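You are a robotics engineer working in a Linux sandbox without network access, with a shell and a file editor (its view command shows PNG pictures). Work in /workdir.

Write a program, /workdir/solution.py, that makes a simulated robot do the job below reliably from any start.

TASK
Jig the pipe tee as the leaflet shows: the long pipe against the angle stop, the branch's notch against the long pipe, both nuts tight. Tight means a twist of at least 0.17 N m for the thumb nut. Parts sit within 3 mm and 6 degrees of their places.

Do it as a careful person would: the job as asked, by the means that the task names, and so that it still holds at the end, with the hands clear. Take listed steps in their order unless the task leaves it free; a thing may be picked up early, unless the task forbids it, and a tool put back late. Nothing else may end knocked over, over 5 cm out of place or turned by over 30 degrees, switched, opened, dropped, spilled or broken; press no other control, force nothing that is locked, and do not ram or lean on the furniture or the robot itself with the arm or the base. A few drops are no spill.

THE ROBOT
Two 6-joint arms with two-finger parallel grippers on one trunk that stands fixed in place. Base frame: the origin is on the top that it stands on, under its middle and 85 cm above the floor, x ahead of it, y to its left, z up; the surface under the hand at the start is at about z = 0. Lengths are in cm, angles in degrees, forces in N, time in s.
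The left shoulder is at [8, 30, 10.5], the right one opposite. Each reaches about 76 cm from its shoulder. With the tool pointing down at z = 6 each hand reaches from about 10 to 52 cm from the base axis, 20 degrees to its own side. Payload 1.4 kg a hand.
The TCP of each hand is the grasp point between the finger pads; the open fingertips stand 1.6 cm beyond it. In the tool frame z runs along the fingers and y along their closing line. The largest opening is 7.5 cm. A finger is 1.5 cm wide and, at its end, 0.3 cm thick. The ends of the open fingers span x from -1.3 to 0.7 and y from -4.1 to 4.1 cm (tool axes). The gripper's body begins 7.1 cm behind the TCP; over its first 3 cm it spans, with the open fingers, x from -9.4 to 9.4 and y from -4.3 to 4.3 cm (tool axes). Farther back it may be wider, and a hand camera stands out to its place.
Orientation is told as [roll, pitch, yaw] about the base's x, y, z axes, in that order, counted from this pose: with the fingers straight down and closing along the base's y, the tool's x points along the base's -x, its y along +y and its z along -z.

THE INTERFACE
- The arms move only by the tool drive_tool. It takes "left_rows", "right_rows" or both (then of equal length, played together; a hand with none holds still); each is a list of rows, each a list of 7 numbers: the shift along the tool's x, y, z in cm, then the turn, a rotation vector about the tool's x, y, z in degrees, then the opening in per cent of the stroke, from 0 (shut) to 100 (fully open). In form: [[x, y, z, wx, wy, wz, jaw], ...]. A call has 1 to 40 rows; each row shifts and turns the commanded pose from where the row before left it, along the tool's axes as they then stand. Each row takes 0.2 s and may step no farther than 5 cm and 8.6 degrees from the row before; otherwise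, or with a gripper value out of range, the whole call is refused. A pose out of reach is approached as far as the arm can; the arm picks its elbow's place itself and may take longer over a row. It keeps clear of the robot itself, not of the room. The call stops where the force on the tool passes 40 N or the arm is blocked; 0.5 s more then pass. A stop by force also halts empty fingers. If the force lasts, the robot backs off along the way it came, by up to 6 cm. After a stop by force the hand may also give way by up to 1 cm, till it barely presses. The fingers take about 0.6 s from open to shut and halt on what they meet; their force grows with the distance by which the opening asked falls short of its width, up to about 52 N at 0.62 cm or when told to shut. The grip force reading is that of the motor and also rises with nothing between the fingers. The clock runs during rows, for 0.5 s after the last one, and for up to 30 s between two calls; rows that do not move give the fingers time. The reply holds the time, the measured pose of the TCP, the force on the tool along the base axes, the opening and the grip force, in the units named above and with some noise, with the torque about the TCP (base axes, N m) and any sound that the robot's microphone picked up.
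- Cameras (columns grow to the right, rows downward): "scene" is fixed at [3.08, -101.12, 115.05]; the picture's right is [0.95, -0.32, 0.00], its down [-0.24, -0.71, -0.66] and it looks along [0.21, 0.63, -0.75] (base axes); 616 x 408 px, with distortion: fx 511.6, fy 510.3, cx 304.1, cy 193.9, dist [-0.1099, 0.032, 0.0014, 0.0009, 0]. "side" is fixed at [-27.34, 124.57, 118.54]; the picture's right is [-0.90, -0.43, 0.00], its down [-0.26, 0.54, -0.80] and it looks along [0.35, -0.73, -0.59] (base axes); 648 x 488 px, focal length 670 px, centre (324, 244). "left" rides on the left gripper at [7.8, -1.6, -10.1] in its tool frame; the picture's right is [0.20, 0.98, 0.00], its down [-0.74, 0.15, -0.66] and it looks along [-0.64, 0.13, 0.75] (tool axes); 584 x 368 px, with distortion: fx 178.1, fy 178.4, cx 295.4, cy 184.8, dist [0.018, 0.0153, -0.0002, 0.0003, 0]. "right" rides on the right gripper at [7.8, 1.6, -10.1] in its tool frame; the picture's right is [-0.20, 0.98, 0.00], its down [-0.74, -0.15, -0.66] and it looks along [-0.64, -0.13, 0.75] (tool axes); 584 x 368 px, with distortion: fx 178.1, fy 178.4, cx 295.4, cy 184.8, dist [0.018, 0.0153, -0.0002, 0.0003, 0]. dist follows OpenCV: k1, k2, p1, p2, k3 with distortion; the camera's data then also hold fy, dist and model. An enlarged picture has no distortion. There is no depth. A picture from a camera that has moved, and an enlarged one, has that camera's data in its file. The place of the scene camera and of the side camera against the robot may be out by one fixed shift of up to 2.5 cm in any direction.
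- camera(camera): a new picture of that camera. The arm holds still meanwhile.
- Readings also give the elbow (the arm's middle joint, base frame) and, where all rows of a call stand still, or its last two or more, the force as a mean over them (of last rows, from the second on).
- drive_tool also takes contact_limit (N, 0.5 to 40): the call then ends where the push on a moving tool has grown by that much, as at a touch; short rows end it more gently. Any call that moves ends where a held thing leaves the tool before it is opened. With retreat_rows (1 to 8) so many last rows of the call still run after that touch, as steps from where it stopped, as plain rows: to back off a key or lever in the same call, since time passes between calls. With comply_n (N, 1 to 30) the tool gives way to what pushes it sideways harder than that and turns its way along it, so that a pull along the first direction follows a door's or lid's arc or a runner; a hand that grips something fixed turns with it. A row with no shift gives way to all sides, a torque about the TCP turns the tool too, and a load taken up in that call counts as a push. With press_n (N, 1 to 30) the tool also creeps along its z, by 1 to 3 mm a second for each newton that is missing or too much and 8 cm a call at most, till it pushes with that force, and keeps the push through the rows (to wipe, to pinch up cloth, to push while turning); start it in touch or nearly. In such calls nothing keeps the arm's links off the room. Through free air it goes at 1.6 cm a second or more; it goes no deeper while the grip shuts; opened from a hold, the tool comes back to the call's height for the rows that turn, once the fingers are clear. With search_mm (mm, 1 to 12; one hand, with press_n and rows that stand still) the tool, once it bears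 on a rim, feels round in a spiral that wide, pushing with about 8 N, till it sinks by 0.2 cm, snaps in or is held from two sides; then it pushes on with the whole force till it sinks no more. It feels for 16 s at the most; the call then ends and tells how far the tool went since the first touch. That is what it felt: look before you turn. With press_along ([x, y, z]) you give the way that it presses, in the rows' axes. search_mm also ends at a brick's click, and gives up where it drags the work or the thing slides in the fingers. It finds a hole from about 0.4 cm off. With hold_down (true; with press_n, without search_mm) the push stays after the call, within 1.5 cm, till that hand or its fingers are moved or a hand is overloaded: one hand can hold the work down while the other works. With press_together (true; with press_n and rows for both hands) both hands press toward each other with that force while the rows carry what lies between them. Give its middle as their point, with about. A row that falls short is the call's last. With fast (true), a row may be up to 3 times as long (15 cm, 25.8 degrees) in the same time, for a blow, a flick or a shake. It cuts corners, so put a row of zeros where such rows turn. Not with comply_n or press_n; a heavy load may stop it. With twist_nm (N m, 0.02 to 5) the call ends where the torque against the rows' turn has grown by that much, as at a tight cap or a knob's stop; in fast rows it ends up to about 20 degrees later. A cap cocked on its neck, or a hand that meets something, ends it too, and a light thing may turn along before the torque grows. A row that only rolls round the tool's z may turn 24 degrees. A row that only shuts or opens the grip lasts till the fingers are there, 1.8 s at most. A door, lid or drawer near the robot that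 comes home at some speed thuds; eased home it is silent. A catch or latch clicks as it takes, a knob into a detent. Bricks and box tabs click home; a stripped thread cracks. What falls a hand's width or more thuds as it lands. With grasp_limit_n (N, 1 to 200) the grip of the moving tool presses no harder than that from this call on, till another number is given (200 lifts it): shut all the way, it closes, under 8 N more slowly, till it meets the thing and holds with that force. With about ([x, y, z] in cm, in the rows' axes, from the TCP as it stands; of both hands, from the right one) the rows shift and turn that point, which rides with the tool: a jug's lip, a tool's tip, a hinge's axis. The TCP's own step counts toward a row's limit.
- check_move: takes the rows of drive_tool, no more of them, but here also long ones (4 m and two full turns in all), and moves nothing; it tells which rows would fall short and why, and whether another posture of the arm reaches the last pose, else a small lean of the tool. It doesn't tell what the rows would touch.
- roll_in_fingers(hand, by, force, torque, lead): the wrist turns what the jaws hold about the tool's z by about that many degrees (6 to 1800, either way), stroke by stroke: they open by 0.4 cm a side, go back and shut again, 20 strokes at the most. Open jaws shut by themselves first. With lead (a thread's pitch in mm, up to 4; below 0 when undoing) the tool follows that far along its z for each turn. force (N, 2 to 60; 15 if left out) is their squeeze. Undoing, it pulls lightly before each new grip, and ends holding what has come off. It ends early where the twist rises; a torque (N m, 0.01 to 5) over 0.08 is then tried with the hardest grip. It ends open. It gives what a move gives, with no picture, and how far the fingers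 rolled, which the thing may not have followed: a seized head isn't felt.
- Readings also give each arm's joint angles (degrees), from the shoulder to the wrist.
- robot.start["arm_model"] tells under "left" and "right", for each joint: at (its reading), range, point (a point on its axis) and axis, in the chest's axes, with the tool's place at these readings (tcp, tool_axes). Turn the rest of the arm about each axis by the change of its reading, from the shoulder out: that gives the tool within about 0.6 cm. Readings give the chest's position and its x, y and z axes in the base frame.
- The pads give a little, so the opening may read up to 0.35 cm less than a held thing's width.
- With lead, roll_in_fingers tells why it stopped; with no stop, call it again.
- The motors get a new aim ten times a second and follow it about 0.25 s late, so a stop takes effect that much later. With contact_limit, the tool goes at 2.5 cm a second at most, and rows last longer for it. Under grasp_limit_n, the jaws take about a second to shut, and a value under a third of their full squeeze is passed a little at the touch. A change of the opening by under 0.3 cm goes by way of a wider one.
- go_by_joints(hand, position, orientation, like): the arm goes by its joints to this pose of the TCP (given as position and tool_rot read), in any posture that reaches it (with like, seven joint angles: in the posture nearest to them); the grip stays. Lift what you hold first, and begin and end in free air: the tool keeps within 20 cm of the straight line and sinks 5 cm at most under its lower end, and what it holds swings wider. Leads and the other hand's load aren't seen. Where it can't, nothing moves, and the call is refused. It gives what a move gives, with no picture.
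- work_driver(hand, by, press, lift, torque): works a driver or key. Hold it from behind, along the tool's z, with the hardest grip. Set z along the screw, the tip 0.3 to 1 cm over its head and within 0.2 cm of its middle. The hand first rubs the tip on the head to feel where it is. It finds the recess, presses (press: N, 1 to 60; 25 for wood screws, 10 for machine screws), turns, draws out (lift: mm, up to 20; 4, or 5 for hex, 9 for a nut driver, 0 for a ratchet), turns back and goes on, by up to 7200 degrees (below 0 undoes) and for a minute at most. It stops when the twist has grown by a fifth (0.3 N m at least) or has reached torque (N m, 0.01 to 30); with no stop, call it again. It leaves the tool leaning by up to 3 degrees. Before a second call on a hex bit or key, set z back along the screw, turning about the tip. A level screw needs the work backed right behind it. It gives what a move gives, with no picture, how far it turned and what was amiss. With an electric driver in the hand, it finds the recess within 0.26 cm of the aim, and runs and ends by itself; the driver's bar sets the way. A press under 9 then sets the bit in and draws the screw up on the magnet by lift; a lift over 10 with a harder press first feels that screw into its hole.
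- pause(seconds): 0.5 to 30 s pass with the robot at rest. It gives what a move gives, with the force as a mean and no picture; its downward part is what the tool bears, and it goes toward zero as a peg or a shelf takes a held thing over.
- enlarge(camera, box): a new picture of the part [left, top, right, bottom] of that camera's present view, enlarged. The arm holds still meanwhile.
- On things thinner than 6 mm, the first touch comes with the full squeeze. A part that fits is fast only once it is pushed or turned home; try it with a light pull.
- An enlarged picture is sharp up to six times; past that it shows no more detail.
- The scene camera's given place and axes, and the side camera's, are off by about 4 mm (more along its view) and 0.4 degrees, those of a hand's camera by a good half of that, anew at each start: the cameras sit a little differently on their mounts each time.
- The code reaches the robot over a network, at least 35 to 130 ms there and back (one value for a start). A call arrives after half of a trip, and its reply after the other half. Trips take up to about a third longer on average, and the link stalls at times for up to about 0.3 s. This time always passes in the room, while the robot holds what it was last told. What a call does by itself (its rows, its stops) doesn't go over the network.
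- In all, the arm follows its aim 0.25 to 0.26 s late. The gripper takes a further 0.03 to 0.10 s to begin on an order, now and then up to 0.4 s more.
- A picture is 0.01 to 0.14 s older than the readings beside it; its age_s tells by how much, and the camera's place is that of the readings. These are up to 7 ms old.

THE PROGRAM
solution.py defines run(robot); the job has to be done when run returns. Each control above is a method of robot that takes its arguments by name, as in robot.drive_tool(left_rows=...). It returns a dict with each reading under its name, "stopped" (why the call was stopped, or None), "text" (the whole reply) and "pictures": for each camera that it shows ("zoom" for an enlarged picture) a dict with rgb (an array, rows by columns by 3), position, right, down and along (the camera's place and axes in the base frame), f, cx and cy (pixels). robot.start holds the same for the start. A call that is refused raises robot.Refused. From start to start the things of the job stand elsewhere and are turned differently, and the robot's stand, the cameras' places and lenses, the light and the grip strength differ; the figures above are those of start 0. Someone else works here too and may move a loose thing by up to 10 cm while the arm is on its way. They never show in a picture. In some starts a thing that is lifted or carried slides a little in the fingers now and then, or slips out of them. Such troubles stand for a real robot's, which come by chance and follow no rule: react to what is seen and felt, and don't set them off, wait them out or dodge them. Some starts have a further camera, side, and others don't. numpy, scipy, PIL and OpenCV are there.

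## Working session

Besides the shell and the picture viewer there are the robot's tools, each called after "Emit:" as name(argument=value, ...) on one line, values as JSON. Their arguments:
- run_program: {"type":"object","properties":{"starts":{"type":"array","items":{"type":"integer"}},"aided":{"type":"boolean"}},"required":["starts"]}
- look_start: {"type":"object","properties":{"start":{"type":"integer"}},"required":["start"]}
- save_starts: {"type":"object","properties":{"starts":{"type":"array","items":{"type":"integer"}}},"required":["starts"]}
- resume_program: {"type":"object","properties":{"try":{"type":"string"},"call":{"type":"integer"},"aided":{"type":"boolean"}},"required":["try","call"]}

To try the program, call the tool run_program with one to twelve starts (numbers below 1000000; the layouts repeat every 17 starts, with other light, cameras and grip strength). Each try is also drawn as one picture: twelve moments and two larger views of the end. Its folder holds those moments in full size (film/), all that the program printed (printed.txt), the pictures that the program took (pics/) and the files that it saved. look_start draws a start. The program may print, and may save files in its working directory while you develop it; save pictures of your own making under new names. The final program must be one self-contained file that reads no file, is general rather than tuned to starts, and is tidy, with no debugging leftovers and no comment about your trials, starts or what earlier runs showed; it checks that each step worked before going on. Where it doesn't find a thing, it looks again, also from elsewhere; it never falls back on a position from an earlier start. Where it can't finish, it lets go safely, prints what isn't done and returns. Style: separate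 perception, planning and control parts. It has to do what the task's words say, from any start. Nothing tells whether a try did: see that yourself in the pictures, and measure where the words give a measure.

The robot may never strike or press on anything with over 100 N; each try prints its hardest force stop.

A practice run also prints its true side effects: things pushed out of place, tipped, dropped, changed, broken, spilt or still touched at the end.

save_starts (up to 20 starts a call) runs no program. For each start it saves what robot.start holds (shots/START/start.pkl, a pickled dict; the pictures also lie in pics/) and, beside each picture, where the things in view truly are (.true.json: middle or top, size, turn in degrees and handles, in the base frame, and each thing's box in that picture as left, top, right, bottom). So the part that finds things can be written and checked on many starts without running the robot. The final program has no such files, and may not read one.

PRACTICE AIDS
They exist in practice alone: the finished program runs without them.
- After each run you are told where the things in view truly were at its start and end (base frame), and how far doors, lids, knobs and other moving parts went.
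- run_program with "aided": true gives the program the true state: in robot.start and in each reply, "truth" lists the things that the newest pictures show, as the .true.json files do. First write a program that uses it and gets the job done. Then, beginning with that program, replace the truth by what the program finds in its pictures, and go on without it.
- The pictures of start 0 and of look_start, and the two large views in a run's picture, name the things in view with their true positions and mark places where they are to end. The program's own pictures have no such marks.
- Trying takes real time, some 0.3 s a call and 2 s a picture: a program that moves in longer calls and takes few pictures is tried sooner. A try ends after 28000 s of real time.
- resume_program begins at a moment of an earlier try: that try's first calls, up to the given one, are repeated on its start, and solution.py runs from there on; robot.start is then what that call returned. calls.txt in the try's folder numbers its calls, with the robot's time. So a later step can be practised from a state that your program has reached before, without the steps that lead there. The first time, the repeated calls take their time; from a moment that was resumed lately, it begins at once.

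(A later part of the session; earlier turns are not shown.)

```bash
cd /workdir; cat src/k_job.py
```

```text
# ============================================================================
# The job
# ============================================================================

class Job:
    MOST_ATTEMPTS = 30  # at one piece of the work, counting each carry and each recovery

    def __init__(self, robot):
        self.done = set()
        self.link = Link(robot)
        self.arms = [Arm(self.link, hand) for hand in HANDS]
        self.arms[0].partner, self.arms[1].partner = self.arms[::-1]
        self.scene = Scene(shift(200, 0, PLATE_HEIGHT))

    @property
    def workers(self):
        """The arms that have been calibrated."""
        return [arm for arm in self.arms if len(arm.calibration.sightings) >= 4]

    def look_out(self, arm, heading):
        """A wide view from high up; the heading counts in degrees towards the arm's own side."""
        arm.visit(self.scene, tucked(arm, np.sign(arm.kinematics.base[1]) * heading * DEG))
        return arm.look()

    def find_fixture(self):
        """Look round until two views agree on the plate's place."""
        seen = []
        for arm, heading in itertools.product(self.arms, (-15, -45, 15, 45)):
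            plate = find_plate(self.look_out(arm, heading), arm.tool)
            if plate is not None:
                for other in seen:
                    other = min(other @ HALF_TURNS, key=lambda pose: gap(pose, plate)[1])
                    distance, angle = gap(plate, other)
                    if distance < 3.5 and angle < 10:
                        self.scene = Scene(nudge(plate, difference(other, plate) / 2))
                        return True
                seen.append(plate)
        raise Trouble("the fixture plate is not to be seen")

    def calibrate(self, arm):
        """Learn an arm's errors from its pictures of the plate; gives these."""
        targets = apply(self.scene.plate, lattice(np.linspace(-11, 11, 4), np.linspace(-16, 16, 6), [0]))
        views = []
        for seed in range(3):
            for view in arm.tour(self.scene, targets, 6 - len(views), seed, (15, 20)):
                views += filter(None, [arm.sight_plate(self.scene, view)])
        return views

    def survey(self, centre, count, reach=16.0, seed=0):
        """Views of the table around a point, by the arm that is nearest."""
        arm = min(self.workers, key=lambda arm: norm(arm.calibration.base - centre))
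        steps = np.linspace(-reach, reach, 7)
        return list(arm.tour(self.scene, centre * [1, 1, 0] + lattice(steps, steps, [2.5]), count, seed))

    def missing(self, kind):
        return sum(step.kind is kind for step in STEPS) - sum(part.kind is kind for part in self.scene.parts)

    def detect(self, views, low, high):
        """Add the missing parts that the views show within the bounds; gives the places of doubtful ones."""
        kinds = [kind for kind in KINDS if self.missing(kind)]
        hull = Hull(views, low, high, {kind.colour for kind in kinds}, self.scene.slabs())
        doubtful = []
        for kind in kinds:
            parts, places = find_parts(views, hull, kind, self.missing(kind), self.scene)
            self.scene.parts += parts
            doubtful += places if self.missing(kind) else []
        note("parts", [(part.kind.name[:4], part.middle.round(1)) for part in self.scene.parts])
        return doubtful

    def search(self, places):
        """Look closely around these places, and then all over the work area, until no part is missing."""
        corners = np.concatenate([slab.corners for slab in self.scene.slabs()])
        low, high = corners.min(0), corners.max(0)
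        patches = lattice([low[0] + 1, high[0] - 4], np.linspace(low[1], high[1], 5), [0])
        places = list(places) + sorted(patches, key=lambda patch: norm(patch - places[0]) if places else 0)
        for seed in range(14):
            if not places or not any(map(self.missing, KINDS)):
                break
            centre = places.pop(0)
            views = self.survey(centre, 4, 12.0, seed + 1)
            doubtful = self.detect(views, centre - 19, centre + 19) if views else []
            places[:0] = [place for place in doubtful[:1] if norm((place - centre)[:2]) > 8]

    def take_stock(self):
        """Calibrate the arms that can work at the plate, and find the boards and the parts."""
        scene, views = self.scene, []
        for arm in self.arms[::-1] if self.arms[0].parked else self.arms:
            if norm(arm.kinematics.base - scene.plate[:3, 3]) < 62:
                close = self.calibrate(arm)
                scene.plate = orient_plate(close, scene.plate) if not views else scene.plate
                views += close + [self.look_out(arm, heading) for heading in (-50, 0, 50)]
        if not self.workers:
            raise Trouble("the fixture plate is not seen clearly enough")
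        middle = scene.plate[:3, 3]
        scene.boards = find_boards(views, middle - (30, 60, 0), middle + (30, 60, 0))
        for board in sorted(scene.boards, key=lambda board: board[1, 3]):
            views += self.survey(board[:3, 3], 4)
        corners = np.concatenate([slab.corners for slab in scene.slabs()])
        low, high = corners.min(0) - 12, corners.max(0) + 12
        scene.boards = find_boards(views, low, high)
        self.search(self.detect(views, low, high))
        return True

    def seated(self, step):
        return next((part for part in self.scene.parts if part.step is step), None)

    def nearest_worker(self, part):
        return min(self.workers, key=lambda arm: norm(arm.calibration.base - part.middle))

    def advance(self, step, setbacks):
        """Make one carry towards a step; tells whether the step is done."""
        if self.seated(step):
            return True
        holder = next((arm for arm in self.arms if arm.held), None)
        if holder and holder.held.kind is not step.kind:
            self.let_go(holder)
            return False
        parts = [holder.held] if holder else [part for part in self.scene.parts if part.kind is step.kind and not part.step]
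        if not parts:
            self.search([])
            raise Trouble(f"no {step.kind.name} is to be found")
        if step.kind.is_pipe and not holder:
            Handling(self.nearest_worker(parts[0]), self.scene, parts[0]).study()
        cost, stances, part = np.inf, [], None
        for candidate in sorted(parts, key=lambda part: norm(part.middle - self.scene.plate[:3, 3])):
            plan = (*plan_carry(self.workers, self.scene, candidate, step, setbacks), candidate)
            cost, stances, part = plan if plan[0] < cost else (cost, stances, part)
            if cost < 8.0 and not setbacks:
                break
        if not stances:
            if not holder:
                places = np.array([apply(self.scene.plate, step.seat[:3, 3])] + [part.middle for part in parts])
                near = [part for part in self.scene.parts if not part.step and norm(places - part.middle).min() < 14]
                raise Lost(*parts, *(part for part in near if part not in parts), how="seems to be out of reach")
            self.let_go(holder)
            raise Trouble(f"the hands cannot get the {step.kind.name} to its place")
        handling = Handling(stances[0].arm, self.scene, part)
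        if not holder:
            handling.take(stances[0])
        handling.put(stances[1], step)
        return part.step is step

    def fit_nut(self, step, setbacks):
        """Put a nut on its stud and run it down; tells whether that is done."""
        if not self.advance(step, setbacks):
            return False
        with Screwing(self.workers, self.scene, self.seated(step)) as screwing:
            screwing.run_down()
        return True

    def tighten(self, step, most):
        with Screwing(self.workers, self.scene, self.seated(step)) as screwing:
            screwing.tighten(most)
        return True

    def recheck(self, kind):
        """See that a seated part which nothing holds has stayed in place; if not, its step is open again."""
        part = next((part for part in self.scene.parts if part.kind is kind and part.step), None)
        if part:
            step, part.step = part.step, None
            self.done.discard(f"setting {step.name}")
            Handling(self.nearest_worker(part), self.scene, part).inspect()
            if step.fits(self.scene.plate, part.pose):
                part.pose, part.step = self.scene.plate @ step.seat, step
        return bool(part and part.step)

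    def let_go(self, arm):
        """Lower what a hand holds until it bears on something, and open the fingers."""
        handling = Handling(arm, self.scene, arm.held)
        lowest = apply(arm.tool @ arm.hold, arm.held.kind.shape.corners)[:, 2].min()
        arm.feel(moved(arm.tool, -(lowest + 0.3) * Z), 7)
        handling.release(arm.reading("opening") + 1.5)

    def back_off(self):
        """Draw the working hand back from whatever it touches."""
        for arm in self.arms:
            if not arm.parked:
                if not arm.held and arm.jaw == 0:
                    arm.open(arm.reading("opening") + 1.2)
                arm.line(arm.forward(raised(arm, arm.tool, 3.5)), 0.6)

    def recover(self, trouble):
        """Get clear, find what has been lost, and look at what a falling part may have struck."""
        try:
            self.back_off()
        except Dropped as dropped:
            return self.recover(dropped)
        if isinstance(trouble, Lost):
            self.scene.parts = [part for part in self.scene.parts if part not in trouble.parts]
            self.done -= {f"setting {part.step.name}" for part in trouble.parts if part.step}
            self.search([part.middle for part in trouble.parts])
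        if isinstance(trouble, Dropped) and self.scene.slabs()[0].distance(trouble.parts[0].middle * [1, 1, 0]) < 5:
            seated = [part.kind for part in self.scene.parts if part.step]
            for kind, holder in ((STOP, PIN), (LONG_PIPE, CLAMP)):
                if holder not in seated:
                    self.recheck(kind)

    def tasks(self):
        """The work in the leaflet's order: for each piece its name and an attempt, which is given the number of
        setbacks so far and tells whether the piece is done."""
        first_nut, second_nut = STEPS[-2:]
        return {"finding the fixture": lambda _: self.find_fixture(), "finding the parts": lambda _: self.take_stock(),
                **{f"setting {step.name}": functools.partial(self.fit_nut if step.kind is NUT else self.advance, step)
                   for step in STEPS},
                "tightening the second nut": lambda _: self.tighten(second_nut, 240),
                "tightening the first nut": lambda _: self.tighten(first_nut, 90),
                "checking the branch": lambda _: self.recheck(BRANCH)}

    def work(self):
        """Make attempts at the first piece of work that is open until none is; gives the names of those left undone."""
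        tasks, attempts, setbacks, trouble = self.tasks(), collections.Counter(), collections.Counter(), None
        while True:
            undone = [name for name in tasks if name not in self.done]
            name = undone[0] if undone else None
            if not undone or attempts[name] >= self.MOST_ATTEMPTS:
                return undone
            attempts[name] += 1
            try:
                if trouble:
                    self.recover(trouble)
                    trouble = None
                    continue
                note("step", name)
                if tasks[name](setbacks[name]):
                    self.done.add(name)
                    note("done", name)
            except Trouble as new_trouble:
                trouble = new_trouble
                setbacks[name] += 1
                print(f"While {name}: {trouble}.")
                note("trouble", trouble)

    def withdraw(self):
        """Leave the hands empty and clear of the work."""
        for arm in self.arms * 2:
            try:
                if arm.held:
                    self.let_go(arm)
                arm.park(self.scene)
            except Trouble as trouble:
                print(f"While drawing back the {arm.hand} arm: {trouble}.")


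def run(robot):
    job = Job(robot)
    undone = job.work()
    print(f"Giving up. Not done: {', '.join(undone)}." if undone else "The tee is jigged and both nuts are tight.")
    job.withdraw()
```

```bash
cd /workdir; cat src/g_planning.py src/h_routes.py
```

```text
# ============================================================================
# Planning
# ============================================================================

def aimed(base, positions, tilt, roll=0.0, lean=0.0):
    """Tool poses that face away from an arm's base: tilted outward, leant sideways, rolled (degrees)."""
    positions = np.asarray(positions, float)
    heading = np.arctan2(positions[..., 1] - base[1], positions[..., 0] - base[0])
    turn = rotations(Z, heading) @ rotations(Y, -tilt * DEG) @ rotations(X, lean * DEG) @ rotations(Z, roll * DEG)
    return frame(turn @ TOOL_DOWN, positions)


def stepped(start, goal, stride, degrees=7.0):
    """Tool poses on the straight way to a goal, one for each row of a move."""
    twist = difference(goal, start)
    count = int(np.ceil(max(norm(twist[:3]) / stride, norm(twist[3:]) / (degrees * DEG), 1e-3)))
    return [nudge(start, twist * (i + 1) / count) for i in range(count)]


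class Space:
    """The room that one arm has to move in."""

    ROOMY = 2.0              # more clearance than this makes no difference
    UNKNOWN_HEIGHT = 7.5     # loose things that have not been seen are taken to be lower than this
    FURNITURE_HEIGHT = 22.0  # and so is whatever stands close around the work area
    BORDER = 6.0             # how far the hand may stick out of the work area

    def __init__(self, scene, arm, without=None):
        self.arm = arm
        self.solids = scene.slabs() + scene.uprights(without or arm.held) + arm.obstacles(not without)
        known = [slab.corners for slab in scene.slabs()] + [[part.middle for part in scene.parts]]
        known += [ring(12, 0, *one.calibration.base[:2]) for one in (arm, arm.partner)]
        self.bounds = ConvexHull(np.concatenate([points for points in known if len(points)])[:, :2]).equations

    def clearance(self, points, allowance):
        """For each row of points, the least room that any has beyond its allowance."""
        flat = points.reshape(-1, 3)
        room = np.minimum(flat[:, 2], self.ROOMY + 1)
        low, high = flat.min(0) - self.ROOMY - 1, flat.max(0) + self.ROOMY + 1
        for solid in self.solids:
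            if np.all(solid.low < high) and np.all(solid.high > low):
                near = np.nonzero(flat[:, 2] < solid.high[2] + self.ROOMY + 1)[0]
                for axis in (1, 0):
                    along = flat[near, axis]
                    near = near[(along > solid.low[axis] - self.ROOMY - 1) & (along < solid.high[axis] + self.ROOMY + 1)]
                room[near] = np.minimum(room[near], solid.distance(flat[near]))
        return np.minimum((room.reshape(points.shape[:-1]) - allowance).min(-1), self.ROOMY)

    def excursion(self, points):
        """For each row of points, how far the low ones stick out of the area in which the job's things stand."""
        beyond = (points[..., ::3, :2] @ self.bounds[:, :2].T + self.bounds[:, 2]).max(-1)
        return (beyond - 2 * np.maximum(points[..., ::3, 2] - self.FURNITURE_HEIGHT, 0)).max(-1)

    def arm_clearance(self, points, joints):
        """For each row of points, the room to the arm's own upper arm."""
        link = inverse(self.arm.shoulder(joints))
        local = points[..., ::3, :] @ np.swapaxes(link[..., :3, :3], -1, -2) + link[..., None, :3, 3]
        return self.arm.upper_arm.distance(local).min(-1) - 1.0

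    def room(self, tools, joints):
        """For the hand as it is, with what it holds, at each pose: its clearance, lowest height and excursion."""
        points, allowance = self.arm.outline()
        points = apply(tools, points)
        clearance = np.minimum(self.clearance(points, allowance), self.arm_clearance(points, joints))
        return clearance, points[..., 2].min(-1), self.excursion(points)


def tucked(arm, heading):
    """Joint angles for the arm drawn in and facing a heading, with a wide view of the table before it."""
    base = arm.kinematics.base
    return arm.kinematics.solve(aimed(base, base + rot(heading * Z) @ [17, 0, 21.5], 20))[0]


def outward_tilt(arm, pose, degrees):
    """The rotation that tilts a tool at a pose away from its arm's base."""
    outward = unit((pose[:3, 3] - arm.calibration.base) * [1, 1, 0])
    return rotations(np.cross(outward, Z), np.multiply(degrees, DEG))


def raised(arm, tool, height):
    """Joint angles for the tool raised by a height, tilted outward as little as the wrist needs for that."""
    top = moved(tool, height * Z)
    joints, margins = arm.solve(swung(top, top[:3, 3], outward_tilt(arm, top, np.arange(0, 60, 2.5))))
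    return joints[np.argmax(np.minimum(margins, 3))]


def detours(arm, goal):
    """Lists of postures to go by on the way to a goal, the shortest ways first."""
    heights = (0, 3, 6, 10, 15)
    ups = [{height: [raised(arm, tool, height)] if height else [] for height in heights} for tool in (arm.tool, goal)]
    for first, last in sorted(itertools.product(heights, repeat=2), key=sum):
        yield ups[0][first] + ups[1][last]
    random = np.random.default_rng(0)
    for first, last in random.choice(heights[1:], (80, 2)):
        middle = (ups[0][first][0] + ups[1][last][0]) / 2 + random.normal(0, (15, 12, 12, 12, 8, 50)) * DEG
        if arm.kinematics.margin(middle) > 3:
            yield ups[0][first] + [middle] + ups[1][last]


def plan_path(space, end):
    """A row of tool poses from where the arm is to a posture that keeps clear of things, or the best that there is."""
    arm = space.arm
    goal = arm.forward(end)
    best = (-np.inf, None)
    for detour in detours(arm, goal):
        corners = [arm.joints, *(arm.kinematics.eased(joints, 4) for joints in detour), end]
        legs = [np.linspace(a, b, 40, endpoint=False) for a, b in zip(corners, corners[1:])]
        joints = paced(arm, np.r_[np.concatenate(legs), [end]])
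        tools = arm.forward(np.r_[joints[:1], arm.kinematics.eased(joints[1:], 2)])
        room, lowest, excursion = space.room(tools, joints)
        away = [tools[:, :3, 3] - tools[i, :3, 3] for i in (0, -1)]
        needed = np.min([room[i] - 0.15 + 0.2 * norm(offset) for i, offset in zip((0, -1), away)], 0)
        floor = np.min([lowest[i] - 1.0 + 0.8 * norm(offset[:, :2]) for i, offset in zip((0, -1), away)], 0)
        spare = min((room - np.minimum(needed, 1.6)).min(), (lowest - np.minimum(floor, space.UNKNOWN_HEIGHT)).min(),
                    (max(space.BORDER, excursion[0], excursion[-1]) + 1 - excursion.max()) / 3)
        if spare > best[0]:
            best = (spare, tools)
        if spare >= 0:
            break
    if best[0] < 0:  # DEV
        note("path", best[0], arm.tool[:3, 3], goal[:3, 3])  # DEV
    if best[0] < -1.0:
        raise Trouble("no free path")
    return best[1]


def paced(arm, joints):
    """Postures along a dense path, one for each row of a move: within a row's limits, and slow at both ends."""
    tools = arm.forward(joints)
    distance, angle = gap(tools[1:], tools[:-1])
    rows = np.r_[0, np.cumsum(np.maximum(distance / 3.0, angle / 7.8) + 1e-6)]
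    count = int(np.ceil(rows[-1])) + 2
    speeds = np.minimum(np.minimum(np.arange(count), np.arange(count)[::-1]) * 0.35 + 0.35, 1)
    marks = np.r_[0, np.cumsum(speeds)] * rows[-1] / speeds.sum()
    return np.stack([np.interp(marks, rows, column) for column in joints.T], -1)


def plan_views(space, targets, count, seed=0, heights=(13, 20), front=None):
    """Postures from which the hand's camera sees the target points well and from different sides, or from a front."""
    arm, random = space.arm, np.random.default_rng(seed)
    size = 2500 if front is None else 12000
    positions = targets.mean(0) + random.uniform(-24, 24, (size, 3))
    positions[:, 2] = random.uniform(*heights, size)
    tools = aimed(arm.calibration.base, positions, *random.uniform((-10, -100, -22), (35, 100, 22), (size, 3)).T)
    joints, margins = arm.solve(tools)
    tools, joints = tools[margins > 5], joints[margins > 5]
    if not len(tools):
        return []
    cameras = tools @ arm.mount
    local = apply(inverse(cameras), targets)
    pixels = local[..., :2] / np.maximum(local[..., 2:], 0.05) * arm.view.focal + arm.view.centre
    height = cameras[:, None, 2, 3] - targets[:, 2]
    quality = arm.view.read(cv2.erode(arm.view.free, np.ones((25, 25))), pixels) * (local[..., 2] > 2)
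    quality = quality * np.sqrt(np.maximum(height, 0)) / norm(local) ** 1.5
    if front is not None:
        quality *= ramp(unit(cameras[:, None, :3, 3] - targets) @ unit(front), -0.3, 1) ** 4
    keep = np.argsort(-quality.sum(1))[:400]
    room, _, excursion = space.room(tools[keep], joints[keep])
    fits = (room > 1.5) & (excursion < space.BORDER - 2)
    joints, cameras, quality = (array[keep[fits]] for array in (joints, cameras, quality))
    if not len(joints):
        return []
    for row, link, camera in zip(quality, inverse(arm.shoulder(joints)), cameras):
        row *= ~arm.upper_arm.blocks(apply(link, camera[:3, 3]), apply(link, targets), 0.5)
    need, chosen = np.ones_like(quality), []
    for _ in range(count):
        best = np.argmax((quality * need).sum(1))
        chosen.append(best)
        apart = (norm(cameras[:, :3, 3] - cameras[best, :3, 3]) / 16) ** 2 + (norm(joints - joints[best]) / 2.0) ** 2
        need *= 1 - ramp(quality[best], 0, 0.7 * quality.max()) * (0.35 + 0.65 * np.exp(-apart))[:, None]
    order, at = [], arm.joints
    while chosen:
        order.append(min(chosen, key=lambda i: np.abs(joints[i] - at).max()))
        chosen.remove(order[-1])
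        at = joints[order[-1]]
    return list(joints[order])


def approach_line(tools):
    """The way along which open fingers leave a grasp: as nearly upward as their closing line allows."""
    closing = tools[..., :3, 1]
    return np.where(np.abs(closing[..., 2:]) < 0.7, unit(Z - closing * closing[..., 2:]), -tools[..., :3, 2])


def leant(tools, degrees):
    """Tool poses with their closing lines tipped by an angle. Shutting, the fingers tip the part along."""
    if not degrees:
        return tools
    axes = unit(np.cross(tools[..., :3, 1], Z + 1e-6 * X))
    turns = Rotation.from_rotvec(axes.reshape(-1, 3) * degrees * DEG).as_matrix().reshape(axes.shape + (3,))
    pads = tools[..., :3, 3] + tools[..., :3, 2]
    return frame(turns, pads - np.einsum("...ij,...j->...i", turns, pads)) @ tools


class Spot:
    """A pose at which a part is taken up or put down, with a cost for each arm, each twin of the pose and each grasp.

    The costs tell at first only how well the arms reach; the room for the hand is checked where a route needs it.
    """

    SPARES = np.array([2.2, 1.4, 0.8, 0.45])  # by how much the fingers may open beyond the part's width
    SPARE_COSTS = {"take": np.array([0, 0.3, 1.0, 3.0]), "seat": np.array([0, 0, 0.1, 0.4])}

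    def __init__(self, spaces, kind, pose, grasps, rise=3.0, use="take", slide=np.zeros(3), leans=(0,)):
        self.spaces, self.kind, self.rise, self.use, self.slide = spaces, kind, rise, use, slide
        twins = pose @ kind.symmetries
        self.grasps, self.widths = grasps[:2]
        self.poses, self.leans = np.tile(twins, (len(leans), 1, 1)), np.repeat(leans, len(twins))
        self.tools = np.concatenate([leant(twins[:, None] @ self.grasps, lean) for lean in leans])
        self.costs = np.array([self.reach_costs(space.arm) for space in spaces]) + 0.3 * np.abs(self.leans)[:, None]
        self.openings = np.zeros(self.costs.shape)
        self.least = self.costs.min(1)

    def reach_costs(self, arm):
        camera_height = self.tools[..., 2, :3] @ arm.mount[:3, 3]
        tried = (self.tools[..., 2, 2] < 0.05) & (camera_height > 1.0)
        tools = self.tools[tried]
        joints, margins = arm.solve(tools)
        margins[margins > 3] = np.minimum(margins[margins > 3], arm.solve(moved(tools[margins > 3], self.rise * Z))[1])
        tilt, stretch = np.arccos(np.minimum(-tools[:, 2, 2], 1)), norm(tools[:, :2, 3] - arm.calibration.base[:2])
        costs = np.full(tried.shape, np.inf)
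        costs[tried] = np.where(margins > 3, (tilt / 0.9) ** 2 + 1.2 * ramp(margins, 12, 3) + 2.5 * ramp(stretch, 42, 62)
                                + 1.5 * ramp(camera_height[tried], 8, 1) + 2 * tools[:, 2, 1] ** 2, np.inf)
        return costs

    def entry(self, arm, grasp):
        return arm, np.argmin(self.costs[arm, :, grasp]), grasp

    def check(self, arm, grasp):
        """Add the cost of tight room to a grasp and those next to it; tells whether that had been done before."""
        if self.openings[self.entry(arm, grasp)]:
            return True
        near = np.abs(np.arange(len(self.widths)) - grasp) < 6
        twins, grasps = np.nonzero(np.isfinite(self.costs[arm]) & (self.openings[arm] == 0) & near)
        space, tools = self.spaces[arm], self.tools[twins, grasps]
        ways = approach_line(tools)
        offsets = [0 * ways, 1.2 * ways, 3 * ways] + [-self.slide * share for share in (0.5, 1.2) if self.slide.any()]
        poses = np.stack([moved(tools, offset) for offset in offsets], 1)
        room, joints = np.zeros((len(tools), len(self.SPARES))), space.arm.solve(tools)[0]
        for i, spare in enumerate(self.SPARES):
            left = room.max(1) < 0.7
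            points = GRIPPER.points(np.minimum(self.widths[grasps[left]] + spare, GRIPPER.STROKE))
            if left.any():
                points = points[:, None] @ np.swapaxes(poses[left, :, :3, :3], -1, -2) + poses[left, :, None, :3, 3]
                room[left, i] = np.minimum(space.clearance(points, GRIPPER.allowance).min(1),
                                           space.arm_clearance(points[:, 0], joints[left]))
                if self.leans[twins].any():
                    local = apply(inverse(self.poses[0]), points)
                    own = np.min([solid.distance(local).min((1, 2)) for solid in self.kind.shape.solids], 0)
                    room[left, i] *= (own > 0.25) | (self.leans[twins[left]] == 0)
        costs = np.where(room > (0.1 if self.use == "take" else 0.0), 2.0 * ramp(room, 0.7, 0.1) ** 2 + self.SPARE_COSTS[self.use], np.inf)
        self.costs[arm, twins, grasps] += costs.min(1)
        self.openings[arm, twins, grasps] = self.widths[grasps] + self.SPARES[costs.argmin(1)]
        self.least = self.costs.min(1)
        return False


class Stance:
    """How an arm takes or leaves a part at a spot: the part's pose, the tool's pose in its frame, the part's pose in
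    the shut hand, its width there and the fingers' opening around it."""

    def __init__(self, spot, arm, grasp):
        entry = spot.entry(arm, grasp)
        self.arm, self.use, self.rise = spot.spaces[arm].arm, spot.use, spot.rise
        self.pose, self.opening, self.width = spot.poses[entry[1]], spot.openings[entry], spot.widths[grasp]
        self.grasp, self.hold = inverse(self.pose) @ spot.tools[entry[1:]], inverse(spot.grasps[grasp])


def staging_poses(scene, part, rests, count, random):
    """Poses on the plate at which a part stands clear of holes and of other things."""
    kind, others = part.kind, scene.uprights(part)
    holes = np.array(HOLES + list(STUDS))
    poses = []
    for rest in rests:
        places = random.uniform((-9, -14, 0), (9, 14, 0), (4000, 3))
        local = moved(spin(Z, random.uniform(0, 360, len(places))), places) @ rest
        lowest = apply(rest, kind.shape.corners)[:, 2] < 0.05
        feet = apply(local, kind.shape.corners[lowest])[..., :2]
        firm = np.all(np.abs(feet) < (9.7, 14.7), (1, 2)) & (norm(feet[:, :, None] - holes).min((1, 2)) > 1.15)
        tried = scene.plate @ local[firm][:8 * count]
        room = np.min([solid.distance(apply(tried, kind.shape.skin[::3])).min(1) for solid in others], 0)
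        poses += list(tried[room > 1.5][:count])
    return poses


def cheapest_route(sources, stages, seat, grasp_costs, most_legs):
    """The cheapest chain of (spot, arm, grasp), two for each carry, from one of the sources to the seat."""
    LEG = 3.0
    while True:
        first = np.array([spot.least for spot in sources])
        between = np.array([spot.least for spot in stages]).reshape((-1,) + seat.least.shape)
        onward = [seat.least + grasp_costs]  # for each way of holding the part: the cost of the rest of the way
        resting = [None]
        for _ in range(most_legs - 1 if stages else 0):
            resting.append((between + onward[-1]).min((1, 2)) + LEG)
            onward.append((between + resting[-1][:, None, None]).min(0) + grasp_costs)
        totals = first + np.array(onward)[:, None]
        legs, source, *hold = np.unravel_index(np.argmin(totals), totals.shape)
        if not np.isfinite(totals.min()):
            return np.inf, []
        route = [(sources[source], *hold)]
        for leg in range(legs, 0, -1):
            stage = np.argmin(between[:, hold[0], hold[1]] + resting[leg])
            route.append((stages[stage], *hold))
            hold = np.unravel_index(np.argmin(between[stage] + onward[leg - 1]), seat.least.shape)
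            route.append((stages[stage], *hold))
        route.append((seat, *hold))
        if all([spot.check(arm, grasp) for spot, arm, grasp in route]):
            return totals.min(), route


def plan_carry(arms, scene, part, step, setbacks=0):
    """The cost of getting a part to its seat, and the stances at both ends of the first carry on that way.

    After setbacks the costs are shaken, so that the next plan differs, and a part that is still held is put down."""
    kind, holder = part.kind, next((arm for arm in arms if arm.held is part), None)
    spaces, random = [Space(scene, arm, part) for arm in arms], np.random.default_rng(setbacks)
    grasps = kind.grasps
    grasps = (*grasps[:2], grasps[2] + min(0.5 * setbacks, 2) * np.repeat(random.random(len(grasps[2])), 4)[:len(grasps[2])])
    if holder:
        actual = (inverse(holder.hold), holder.reading("opening"), 0.0)
        grasps = [np.concatenate([column, [value]]) for column, value in zip(grasps, actual)]
    leans = (0,) if holder or kind.is_pipe or len(kind.symmetries) > 2 else (0, 8, -8, 16, -16, 24, -24)
    source = Spot(spaces, kind, scene.settled(part), grasps, leans=leans)
    seat = Spot(spaces, kind, scene.plate @ step.seat, grasps, step.entry + 2.0, "seat", scene.plate[:3, :3] @ step.slide)
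    if holder:
        source.costs[:], source.openings[:] = np.inf, GRIPPER.STROKE
        source.costs[arms.index(holder), 0, -1] = 0.0
        source.least = source.costs.min(1)
        seat.costs[..., -1] += 0 if kind.is_pipe else 12.0
        seat.least = seat.costs.min(1)
    cost, route = cheapest_route([source], [], seat, grasps[2], 1)
    stages = []
    if kind is BRANCH and cost > 6.0:  # its vee block is the one place where it can be left and taken anew
        rolled = scene.plate @ moved(step.seat, -1.1 * X) @ spin(Z, np.arange(0, 180, 15))
        cost, route = cheapest_route([source], [Spot(spaces, kind, pose, grasps) for pose in rolled], seat, grasps[2], 3)
    for enough, rests, count in ((6.0, kind.rests[:1], 60), (14.0, kind.rests[1:], 40), (np.inf, kind.rests, 150)):
        if cost >= enough and not kind.is_pipe:
            stages += [Spot(spaces, kind, pose, grasps) for pose in staging_poses(scene, part, rests, count, random)]
            cost, route = cheapest_route([source], stages, seat, grasps[2], 3)
    note("route", kind, round(cost, 1), [(spot.spaces[arm].arm.hand[0], float(spot.costs[spot.entry(arm, grasp)].round(1)), int(spot.leans[spot.entry(arm, grasp)[1]])) for spot, arm, grasp in route])
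    return cost, [Stance(*entry) for entry in route[:2]]
```

```bash
cd /workdir; cat src/i_control.py
```

```text
# ============================================================================
# Control
# ============================================================================

class Link:
    """The robot's controls, with the latest readings."""

    def __init__(self, robot):
        self.robot, self.readings = robot, dict(robot.start)
        self.cameras = dict(robot.start["pictures"])

    def call(self, control, **arguments):
        try:
            reply = getattr(self.robot, control)(**arguments)
        except self.robot.Refused as refusal:
            raise Trouble(f"{control} was refused: {refusal}") from None
        self.readings.update(reply)
        return reply

    def picture(self, camera, pose=None, points=None):
        """A new picture; with points, enlarged to the part that shows them from the camera's pose."""
        first = self.cameras[camera]
        size = np.array(first["rgb"].shape[1::-1])
        if points is not None:
            local = apply(inverse(told_pose(first) if pose is None else pose), points)
            local[:, 2] = np.maximum(local[:, 2], 0.3 * norm(local[:, :2]) + 0.1)
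            distortion = np.array(first.get("dist", np.zeros(5)), float)
            pixels = cv2.projectPoints(local, np.zeros(3), np.zeros(3), camera_matrix(first), distortion)[0][:, 0]
            low, high = np.clip(pixels.min(0), 0, size), np.clip(pixels.max(0), 0, size)
            extent = size * np.clip(((high - low) / size).max(), 0.17, 1)
            if extent[0] < 0.85 * size[0]:
                corner = np.clip((low + high - extent) / 2, 0, size - extent)
                box_ = [int(value) for value in np.r_[corner, corner + extent]]
                return self.call("enlarge", camera=camera, box=box_)["pictures"]["zoom"]
        return self.call("camera", camera=camera)["pictures"][camera]


class Arm:
    """One arm with its hand and camera. Poses are true poses in the world frame."""

    def __init__(self, link, hand):
        start = link.readings
        self.link, self.hand = link, hand
        self.kinematics = Kinematics(start["arm_model"][hand], np.array(start["chest position"]))
        self.calibration = Calibration(self.kinematics)
        self.mount = inverse(reading_pose(start, hand)) @ told_pose(link.cameras[hand])
        self.view = View(link.cameras[hand], self.mount, GRIPPER.solids(GRIPPER.STROKE))
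        shoulder, elbow = self.kinematics.points[1:3]
        self.upper_arm = drum(4.5, -4, norm(elbow - shoulder) + 4).at(frame(turn_between(Z, elbow - shoulder), shoulder))
        self.jaw = GRIPPER.STROKE  # the opening that is asked for
        self.partner, self.parked = None, False
        self.held = self.hold = None  # the part in the fingers, and its pose in the tool's frame

    def reading(self, name):
        return np.array(self.link.readings[f"{self.hand}_{name}"])

    @property
    def load(self):
        return self.held.kind.mass if self.held else 0.0

    @property
    def joints(self):
        return self.kinematics.solve(reading_pose(self.link.readings, self.hand))[0]

    @property
    def tool(self):
        return self.forward(self.joints)

    @property
    def camera(self):
        return self.tool @ self.calibration.camera_seat @ self.mount

    def forward(self, joints):
        return self.calibration.tool(joints, self.load)

    def shoulder(self, joints):
        """The displacement of the upper arm from the model's reference posture."""
        calibration = self.calibration
        return calibration.stand(calibration.values) @ self.kinematics.links(joints + calibration.values[:6])[1]

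    def solve(self, tools):
        return self.calibration.joints(tools, self.load)

    def outline(self):
        """Points of the hand and of what it holds in the tool's frame, and the clearance that each needs."""
        if not self.held:
            return GRIPPER.points(self.jaw), GRIPPER.allowance
        skin = apply(self.hold, self.held.kind.shape.skin)
        return np.r_[GRIPPER.points(self.reading("opening")), skin], np.r_[GRIPPER.allowance, np.zeros(len(skin))]

    def obstacles(self, with_hand):
        """The robot's own solids that this hand has to keep clear of."""
        other = self.partner
        pillars = [drum(4.5, 0, 13, *self.calibration.base[:2]), drum(13, 0, 45, *other.calibration.base[:2])]
        trunk = apply(self.calibration.stand(self.calibration.values), np.zeros(3))[:2]
        pillars += [drum(5.5, 0, 10, *trunk), drum(2.5, 10, 45, *trunk)]
        return pillars + with_hand * [Solid(apply(other.tool, GRIPPER.points(GRIPPER.STROKE)[::7]))]

    def drive(self, tools, **options):
        """Move through the poses, one row each; tells why the move was stopped, if it was."""
        corners = self.kinematics.forward(np.r_[[self.joints], self.solve(np.asarray(tools))[0]])
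        readings = np.array([corners[0], *(pose for a, b in zip(corners, corners[1:]) for pose in stepped(a, b, 4.8, 8.4))])
        steps = difference(inverse(readings[:-1]) @ readings[1:], np.eye(4)) / [1, 1, 1, DEG, DEG, DEG]
        rows = np.c_[steps, np.full(len(steps), 100 * self.jaw / GRIPPER.STROKE)].tolist()
        for first in range(0, len(rows), 40):
            stopped = self.link.call("drive_tool", **{self.hand + "_rows": rows[first:first + 40]}, **options)["stopped"]
            self.check_grip(stopped)
            if stopped:
                return stopped
        return None

    def check_grip(self, stopped):
        """Raise Dropped if the fingers have closed on nothing where they held a part."""
        if self.held and stopped and "left the tool" in stopped:
            self.still(3)
        if self.held and self.reading("opening") < 0.3:
            part = self.held
            part.pose, self.held = self.tool @ self.hold, None
            raise Dropped(part)

    def line(self, goal, stride=1.5, **options):
        """Move straight to the goal, by at most stride a row."""
        return self.drive(stepped(self.tool, goal, stride), **options)

    def heading(self, tool):
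        x, y, _ = tool[:3, 3] - self.calibration.base
        return np.arctan2(y, x)

    def posture(self, tool):
        joints, margin = self.solve(tool)
        if margin < 0:
            raise Trouble(f"a pose is out of the {self.hand} arm's reach")
        return joints

    def park(self, scene):
        """Draw the arm in and turn it aside, out of the way of the other arm."""
        if not self.parked:
            self.travel(scene, tucked(self, self.heading(self.tool)))
            self.travel(scene, tucked(self, np.sign(self.kinematics.base[1]) * 80 * DEG))
            self.parked = True

    def visit(self, scene, joints):
        """Take a posture in the work area, with the other arm out of the way."""
        self.partner.park(scene)
        if self.parked:
            self.parked = False
            self.travel(scene, tucked(self, self.heading(self.forward(joints))))
        self.travel(scene, joints)

    def travel(self, scene, joints):
        """Go to a posture through free air."""
        for _ in range(2):
            stopped = self.drive(plan_path(Space(scene, self), joints)[1:])
            distance, angle = gap(self.tool, self.forward(joints))
            if distance < 2 and angle < 5:
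                return
        raise Trouble(f"the {self.hand} hand did not get to its goal ({stopped})")

    def still(self, count=1, **options):
        """Rows that leave the tool where it is; the options may press or search with it."""
        rows = [[0] * 6 + [100 * self.jaw / GRIPPER.STROKE]] * count
        return self.link.call("drive_tool", **{self.hand + "_rows": rows}, **options)

    def open(self, opening):
        self.jaw = float(np.clip(opening, 0, GRIPPER.STROKE))
        self.still()

    def shut(self, width, force=50):
        """Shut the fingers on something of a width; tells whether they stop at about that."""
        self.jaw = 0.0
        self.still(grasp_limit_n=force)
        for _ in range(3):
            before = self.reading("opening")
            if before < width - 0.02:
                break
            self.still(2)
            if abs(self.reading("opening") - before) < 0.04:
                break
        note("width", self.reading("opening"), width)
        return -0.5 < self.reading("opening") - width < 0.35

    def alight(self, goal, way=Z, tolerance=0.07):
        """Come to a pose exactly: always from the same side, so that the joints' friction leaves the same lag."""
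        for turn in range(4):
            miss = difference(goal, self.tool)
            if norm(np.cross(miss[:3], way)) < tolerance and abs(miss[:3] @ way) < 0.25 and norm(miss[3:]) < 0.6 * DEG:
                break
            aim = nudge(goal, -0.35 * miss) if norm(miss[:3]) < 0.3 and turn else goal
            back = moved(aim, 0.8 * way)
            self.drive(stepped(self.tool, back, 1.0) + [back] + stepped(back, aim, 0.3))
            note("alight", difference(goal, self.tool) / [1, 1, 1, DEG, DEG, DEG])

    def feel(self, goal, force):
        """Move slowly towards a goal until something firm is in the way; gives the distance that is left."""
        way = unit(goal[:3, 3] - self.tool[:3, 3])
        left = np.inf
        for _ in range(4):
            before, stopped = left, self.line(goal, 0.4, contact_limit=force)
            left = (goal[:3, 3] - self.tool[:3, 3]) @ way
            note("feel", "%.2f" % left, self.reading("contact_force"), bool(stopped))
            if left < (0.1 if stopped else 0.25) or left > before - 0.12:
                break
        return left

    def look(self, points=None):
        picture = self.link.picture(self.hand, self.camera, points)
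        hand = [solid.at(self.tool) for solid in GRIPPER.solids(self.reading("opening"))]
        return View(picture, self.camera, hand + [self.upper_arm.at(self.shoulder(self.joints))])

    def tour(self, scene, targets, count, seed=0, heights=(13, 20), front=None):
        """Take postures from which the hand's camera sees the targets, and give a view from each."""
        for joints in plan_views(Space(scene, self), targets, count, seed, heights, front):
            try:
                self.visit(scene, joints)
            except Trouble as trouble:
                note("tour", trouble)
                continue
            yield self.look(targets)

    def sight_plate(self, scene, view):
        """Improve the calibration by a picture of the plate; gives the view with its camera's pose put right."""
        tool = self.tool @ self.calibration.camera_seat
        hiders = [solid for part in scene.parts if part is not self.held for solid in part.solids()]
        if self.held:
            hiders += [solid.at(self.tool @ self.hold) for solid in self.held.kind.shape.solids]
        known = len(self.calibration.sightings)
        fit = fit_plate(view, scene.plate, tool, hiders, afresh=known < 2)
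        if 2 <= known < 6 and fit.support < 0.8 or known >= 6 and fit.support < 0.4 and fit.count > 150:
            rival = fit_plate(view, scene.plate, tool, hiders, afresh=True)
            fit = rival if rival.support > max(fit.support, 0.55) else fit
        note("plate", self, view, fit)
        if fit.support < (0.55 if known < 6 else 0.45) or fit.count < (150 if known < 6 else 50):
            return None
        self.calibration.learn(self.joints, self.load, scene.plate @ inverse(fit.pose) @ tool, fit.information)
        return view.placed(self.camera)
```

```bash
cd /workdir; cat src/j_skills.py
```

```text
class Handling:
    """Takes a part up and puts it down with one arm, by sight and by touch."""

    def __init__(self, arm, scene, part):
        self.arm, self.scene, self.part, self.kind = arm, scene, part, part.kind

    def locate(self, on_plate=False, prior=LYING):
        """Look at the part where it lies; gives the view."""
        arm, part = self.arm, self.part
        view = arm.look(self.kind.region(part.pose, 5.0 if on_plate else 2.0))
        view = on_plate and arm.sight_plate(self.scene, view) or view
        merit, pose = follow_loose(view, self.scene, part, prior)
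        if merit < self.kind.convincing:
            raise Lost(part)
        part.pose = pose
        return view

    def study(self):
        """Look at the ends of a pipe, which the views from close by do not show."""
        arm, part = self.arm, self.part
        views = []
        for side in (-1, 1):
            outward = side * part.pose[:3, 2]
            end = part.middle + (self.kind.shape.corners[:, 2].max() - 1.0) * outward
            for view in arm.tour(self.scene, end + lattice(*[(-2.2, 2.2)] * 3), 1, 0, (10, 19), outward + Z):
                if self.scene.slabs()[0].distance(part.middle) < 4:
                    arm.sight_plate(self.scene, arm.look(apply(self.scene.plate, PLATE.points)))
                views.append(view.placed(arm.camera))
        merit, pose = study_pipe(views, self.scene, part)
        if merit < self.kind.convincing:
            raise Lost(part)
        part.pose = pose

    def inspect(self):
        """Go and look whether a part that has been seated is still there."""
        if self.kind.is_pipe:
            return self.study()
        for _ in self.arm.tour(self.scene, self.kind.region(self.part.pose, 0.0), 1):
            self.locate(True)

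    def regard(self, with_plate):
        """Look how the part sits in the fingers, and where the plate is from there."""
        arm = self.arm
        region = self.kind.region(arm.tool @ arm.hold, 1.0)
        if with_plate:
            region = np.r_[region, ring(7, PLATE_HEIGHT, *arm.tool[:2, 3], count=8)]
        view = arm.look(region)
        view = with_plate and arm.sight_plate(self.scene, view) or view
        merit, pose = follow_held(view, self.scene, self.part, arm.tool, arm.hold)
        if merit > self.kind.convincing:
            arm.hold = inverse(arm.tool) @ pose
        self.part.pose = arm.tool @ arm.hold

    def standoff(self, grasp):
        """The shift that takes the fingertips from a grasp to just clear of the part."""
        tool = self.part.pose @ grasp
        way = approach_line(tool)
        reach = (apply(self.part.pose, self.kind.shape.corners) - apply(tool, GRIPPER.END * Z)) @ way
        return min(reach.max() + 0.8, 4.5) * way

    def take(self, stance):
        arm, part = self.arm, self.part
        part.pose, part.step = self.kind.nearest(part.pose, stance.pose), None
        standoff = self.standoff(stance.grasp)
        arm.visit(self.scene, raised(arm, moved(part.pose @ stance.grasp, standoff), 2.5))
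        arm.open(stance.opening)
        views = []
        for _ in range(2):
            views.append(self.locate())
            if len(views) > 1 and not self.kind.is_pipe:
                part.pose = triangulate(views, self.scene, part)
            distance, angle = gap(part.pose @ stance.grasp, stance.pose @ stance.grasp)
            if distance > 1.5 or angle > 12:
                raise Trouble(f"the {self.kind.name} lies otherwise than planned")
            arm.alight(moved(part.pose @ stance.grasp, standoff), unit(standoff), 0.1)
        if arm.feel(part.pose @ stance.grasp, 7) > 0.3:
            raise Trouble(f"the fingers met something on their way around the {self.kind.name}")
        if not self.kind.is_pipe:
            part.pose = triangulate(views + [arm.look(self.kind.region(part.pose, 1.0))], self.scene, part)
        note("at grasp", difference(part.pose @ stance.grasp, arm.tool) / [1, 1, 1, DEG, DEG, DEG])
        if not arm.shut(stance.width):
            raise Trouble(f"the fingers did not close on the {self.kind.name} as they should")
        slid = apply(inverse(arm.tool) @ part.pose, stance.grasp[:3, 3])
        arm.held, arm.hold = part, shift(slid[0], 0, slid[2]) @ stance.hold
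        arm.line(moved(arm.tool, stance.rise * Z), 0.5)
        self.regard(False)

    def hover(self, goal, height):
        """Bring the held part exactly over a pose."""
        arm, above = self.arm, moved(goal, height * Z)
        arm.visit(self.scene, raised(arm, above @ inverse(arm.hold), 1.8))
        for turn in range(5):
            self.regard(True)
            miss = difference(above, self.part.pose)
            note("hover", miss / [1, 1, 1, DEG, DEG, DEG])
            slack = 1.0 if turn < 3 else 2.5
            if turn and norm(miss[:2]) < 0.1 * slack and abs(miss[2]) < 0.5 and norm(miss[3:]) < slack * DEG:
                return
            if arm.solve(above @ inverse(arm.hold))[1] < 1:
                raise Trouble(f"the {self.kind.name} has slid too far in the fingers")
            arm.alight(above @ inverse(arm.hold))
        raise Trouble(f"the {self.kind.name} does not come to its place")

    def lower(self, goal, beyond=0.35):
        """Lower the held part to a pose and a little beyond; gives its height over the pose when it bears."""
        arm = self.arm
        arm.feel(moved(arm.tool, ((goal - arm.tool @ arm.hold)[2, 3] - beyond) * Z), 7)
        return (arm.tool @ arm.hold - goal)[2, 3]

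    def lower_at(self, goal, height):
        """Lift the held part off what it bears on, bring it over a pose, and lower it again."""
        arm = self.arm
        arm.line(moved(arm.tool, 0.4 * Z), 0.3)
        arm.alight(moved(goal, (height + 0.3) * Z) @ inverse(arm.hold), Z, 0.05)
        return self.lower(goal)

    def gauge(self, excess):
        """The held part bears on something while it seems to be higher by an excess. The camera tells least along its
        line of sight, so that is where it has been misjudged."""
        arm = self.arm
        sight = unit(self.part.middle - arm.camera[:3, 3])
        if abs(excess) < 0.35:
            error = np.r_[sight[:2] * np.clip(excess / sight[2], -0.45, 0.45), excess]
            arm.hold = inverse(arm.tool) @ moved(arm.tool @ arm.hold, -error)
            note("gauge", error)

    def insert(self, goal, entry):
        """Lower the held part into its holes. If it lands on their rims, try around that place."""
        arm = self.arm
        along = unit((self.part.middle - arm.camera[:3, 3]) * [1, 1, 0])
        across = np.cross(Z, along)
        if self.kind is NUT:  # it sinks so little that the height of the stud's tip has to be felt first
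            height = self.lower_at(moved(goal, 0.6 * across), entry + 0.2)
        else:
            height = self.lower(goal)
        tries = [(0, 0), (1, 0), (-1, 0), (0, 1), (0, -1), (2, 0), (-2, 0), (1, 1), (-1, -1), (1, -1), (-1, 1)]
        if height > 0.3 or self.kind is NUT:
            self.gauge(height - entry)
            for ahead, aside in tries:
                note("lowered", height)
                height = self.lower_at(moved(goal, 0.16 * (ahead * along + aside * across)), min(height, entry + 0.2))
                if height < 0.3:
                    break
            else:
                raise Trouble(f"the {self.kind.name} does not go home")
        note("lowered", height)

    def slide(self, goal, way):
        """Slide the held pipe along its vee blocks until it touches."""
        arm = self.arm
        arm.line(moved(arm.tool, 0.25 * Z), 0.15)
        stalls = 0
        for _ in range(7):
            left = (goal - arm.tool @ arm.hold)[:3, 3] @ way
            arm.line(moved(arm.tool, (max(left, 0) + 0.5) * way), 0.3, contact_limit=3 + 5 * self.kind.mass + 2 * stalls)
            now = (goal - arm.tool @ arm.hold)[:3, 3] @ way
            note("slide", "%.2f %.2f" % (left, now), arm.reading("contact_force"), (arm.tool @ arm.hold - goal)[2, 3])
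            stalls += now > left - 0.1
            if stalls > (2 if now > 0.4 else 0) or now < -self.kind.mass * 2:
                break
        self.lower(goal, 0.2)

    def release(self, opening):
        arm, part = self.arm, self.part
        part.pose = arm.tool @ arm.hold
        standoff = self.standoff(inverse(arm.hold))
        arm.open(opening)
        arm.still(2)
        arm.held = None
        arm.line(moved(arm.tool, standoff), 0.6)

    def put(self, stance, step):
        """Put the held part down on its way, or seat it for a step."""
        arm, part = self.arm, self.part
        if stance.use == "take":
            self.hover(stance.pose, 0.6)
            if self.lower(stance.pose) > 0.4:
                raise Trouble(f"the {self.kind.name} met something on its way down")
        else:
            slide = self.scene.plate[:3, :3] @ step.slide
            self.hover(moved(stance.pose, -slide), step.entry + 0.5)
            self.insert(moved(stance.pose, -slide), step.entry)
            if slide.any():
                self.slide(stance.pose, unit(slide))
        self.release(stance.opening)
        if self.kind.is_pipe:
            self.study()
        elif stance.use == "seat":
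            part.pose = stance.pose
            self.locate(True, SEATED)
        else:
            self.locate(True)
        note("put", difference(stance.pose, self.kind.nearest(part.pose, stance.pose)) / [1, 1, 1, DEG, DEG, DEG])
        if stance.use == "seat":
            if not step.fits(self.scene.plate, part.pose):
                raise Trouble(f"{step.name} does not sit right")
            part.pose, part.step = stance.pose, step


class Screwing:
    """Turns a nut that sits on its stud, stroke by stroke, with the hand upright over it."""

    GRASP = moved(frame(TOOL_DOWN), 2.1 * Z)  # in the nut's frame
    WIDTH, OPENING = 2.48, 3.9
    STEP = 8.0   # degrees a row
    TWIST = 0.3  # N m: well over the 0.17 that counts as tight, since the joints' friction blurs the reading

    def __init__(self, arms, scene, nut):
        self.scene, self.nut = scene, nut
        self.foot = moved(scene.plate @ nut.step.seat, (CLAMP_HEIGHT - THREAD_HEIGHT) * Z)  # where it meets the clamp
        choices = [(arm, tilt, *self.sweep(arm, tilt)) for arm in arms for tilt in (0, 2, 4, 6)]
        merits = [min(last - first, 170) + 40 * (not arm.parked) - 8 * tilt for arm, tilt, first, last in choices]
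        self.arm, tilt, self.first, self.last = choices[np.argmax(merits)]
        self.tilt = outward_tilt(self.arm, self.foot, tilt)
        note("screwing", self.arm.hand, tilt, self.first, self.last)

    @property
    def height(self):
        """Of the nut above the clamp."""
        return (self.nut.pose - self.foot)[2, 3]

    def tool(self, angle, lift=0.0, tilt=None):
        """The hand's pose at the nut, turned clockwise by so many degrees."""
        nut = moved(self.foot, (max(self.height, 0) + lift) * Z)
        upright = nut @ spin(Z, -np.asarray(angle)) @ self.GRASP
        return swung(upright, apply(nut, NUT.middle), self.tilt if tilt is None else tilt)

    def angle(self, near):
        turn = -angle_about(Z, self.tool(near)[:3, 0], self.arm.tool[:3, 0]) / DEG
        return near + turn

    def sweep(self, arm, tilt):
        """The widest range of angles through which an arm can turn over the nut, tilted outward by so many degrees."""
        angles, tilt = np.arange(0, 720, 3.0), outward_tilt(arm, self.foot, tilt)
        free = arm.solve(self.tool(angles, 0.4, tilt))[1] > 3
        labels, count = ndimage.label(free)
        if not count:
            return 0.0, 0.0
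        widest = angles[labels == 1 + np.argmax(np.bincount(labels)[1:])]
        return widest[0], widest[-1]

    def measure(self):
        """Look how far down the nut has come."""
        arm = self.arm
        view = arm.look(np.r_[NUT.region(self.nut.pose, 1.0), ring(8, PLATE_HEIGHT, *self.foot[:2, 3], count=8)])
        view = arm.sight_plate(self.scene, view) or view
        merit, pose = follow_loose(view, self.scene, self.nut, prior_information((0.03, 0.03, 0.3, 0.3, 0.3, 0.3)))
        if merit < NUT.convincing or norm((pose - self.foot)[:2, 3]) > 1.0:
            raise Lost(self.nut)
        note("nut height", self.height, (pose - self.foot)[2, 3])
        return (pose - self.foot)[2, 3]

    def __enter__(self):
        """Bring the open fingers around the nut."""
        arm, angles = self.arm, np.linspace(self.first, self.last, 20)
        middle = angles[np.argmax(arm.solve(self.tool(angles, 1.5))[1])]
        if self.last - self.first < 45:
            raise Trouble("no hand can turn the nut")
        arm.visit(self.scene, raised(arm, self.tool(middle, 1.6), 1.5))
        arm.open(self.OPENING)
        self.measure()
        arm.alight(self.tool(middle, 1.4), Z, 0.1)
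        if arm.feel(self.tool(middle), 7) > 0.3:
            raise Trouble("the fingers met something on their way around the nut")
        self.at = middle
        return self

    def __exit__(self, failure, *_):
        if not failure:
            self.arm.line(self.arm.forward(raised(self.arm, self.arm.tool, 2.5)), 0.6)

    def swing(self, goal, step, sink=0.0, **options):
        """Turn the hand to an angle, by so many degrees a row; tells whether that was stopped."""
        angles = np.linspace(self.at, goal, int(np.ceil(abs(goal - self.at) / step)) + 2)[1:]
        stopped = self.arm.drive(moved(self.tool(angles), -np.outer(np.linspace(0, sink, len(angles)), Z)), **options)
        self.at = self.angle((self.at + goal) / 2)
        return bool(stopped)

    def stroke(self, most, grip, twist, step):
        """Take the nut afresh and turn it by up to so many degrees; gives how far, and whether it resisted."""
        arm, start = self.arm, max(self.last - most, self.first)
        if self.at > start + 5:
            self.swing(start, self.STEP)
        if not arm.shut(self.WIDTH, grip):
            raise Trouble("the fingers did not close on the nut as they should")
        start, goal = self.at, min(self.at + most, self.last)
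        resisted = self.swing(goal, step, 0.05 + LEAD * (goal - start) / 360, twist_nm=twist)
        note("stroke", "%.0f" % (self.at - start), resisted, "h %.2f" % self.height, arm.reading("moment"), arm.reading("contact_force"), (arm.tool - self.tool(self.at))[:3, 3])
        self.nut.pose = moved(self.nut.pose, -LEAD * (self.at - start) / 360 * Z)
        arm.open(self.OPENING)
        return self.at - start, resisted

    def run_down(self):
        """Spin the nut down until it is about to meet the clamp, which one nut alone would tip."""
        for _ in range(3):
            for _ in range(60):
                if self.height < 0.005:
                    break
                turned, resisted = self.stroke(self.height / LEAD * 360, 15, 0.15, self.STEP)
                if resisted and turned < 20:
                    break
            seen = self.measure()
            self.nut.pose = moved(self.foot, (seen > 0.25) * (seen - 0.08) * Z)
            if seen <= 0.25:
                return
        raise Trouble("a nut does not run down its stud")

    def tighten(self, most):
        """Turn the nut, by at most so many degrees a stroke, until it twice withstands the twist without giving."""
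        firm = 0
        for _ in range(24):
            turned, resisted = self.stroke(most, 50, self.TWIST, 3.5 if not firm else 2.0)
            firm = firm + 1 if resisted and (not firm or turned < 25) else int(resisted)
            if firm >= 2:
                return
            most = 60 if resisted else most
        raise Trouble("a nut does not get tight")
```

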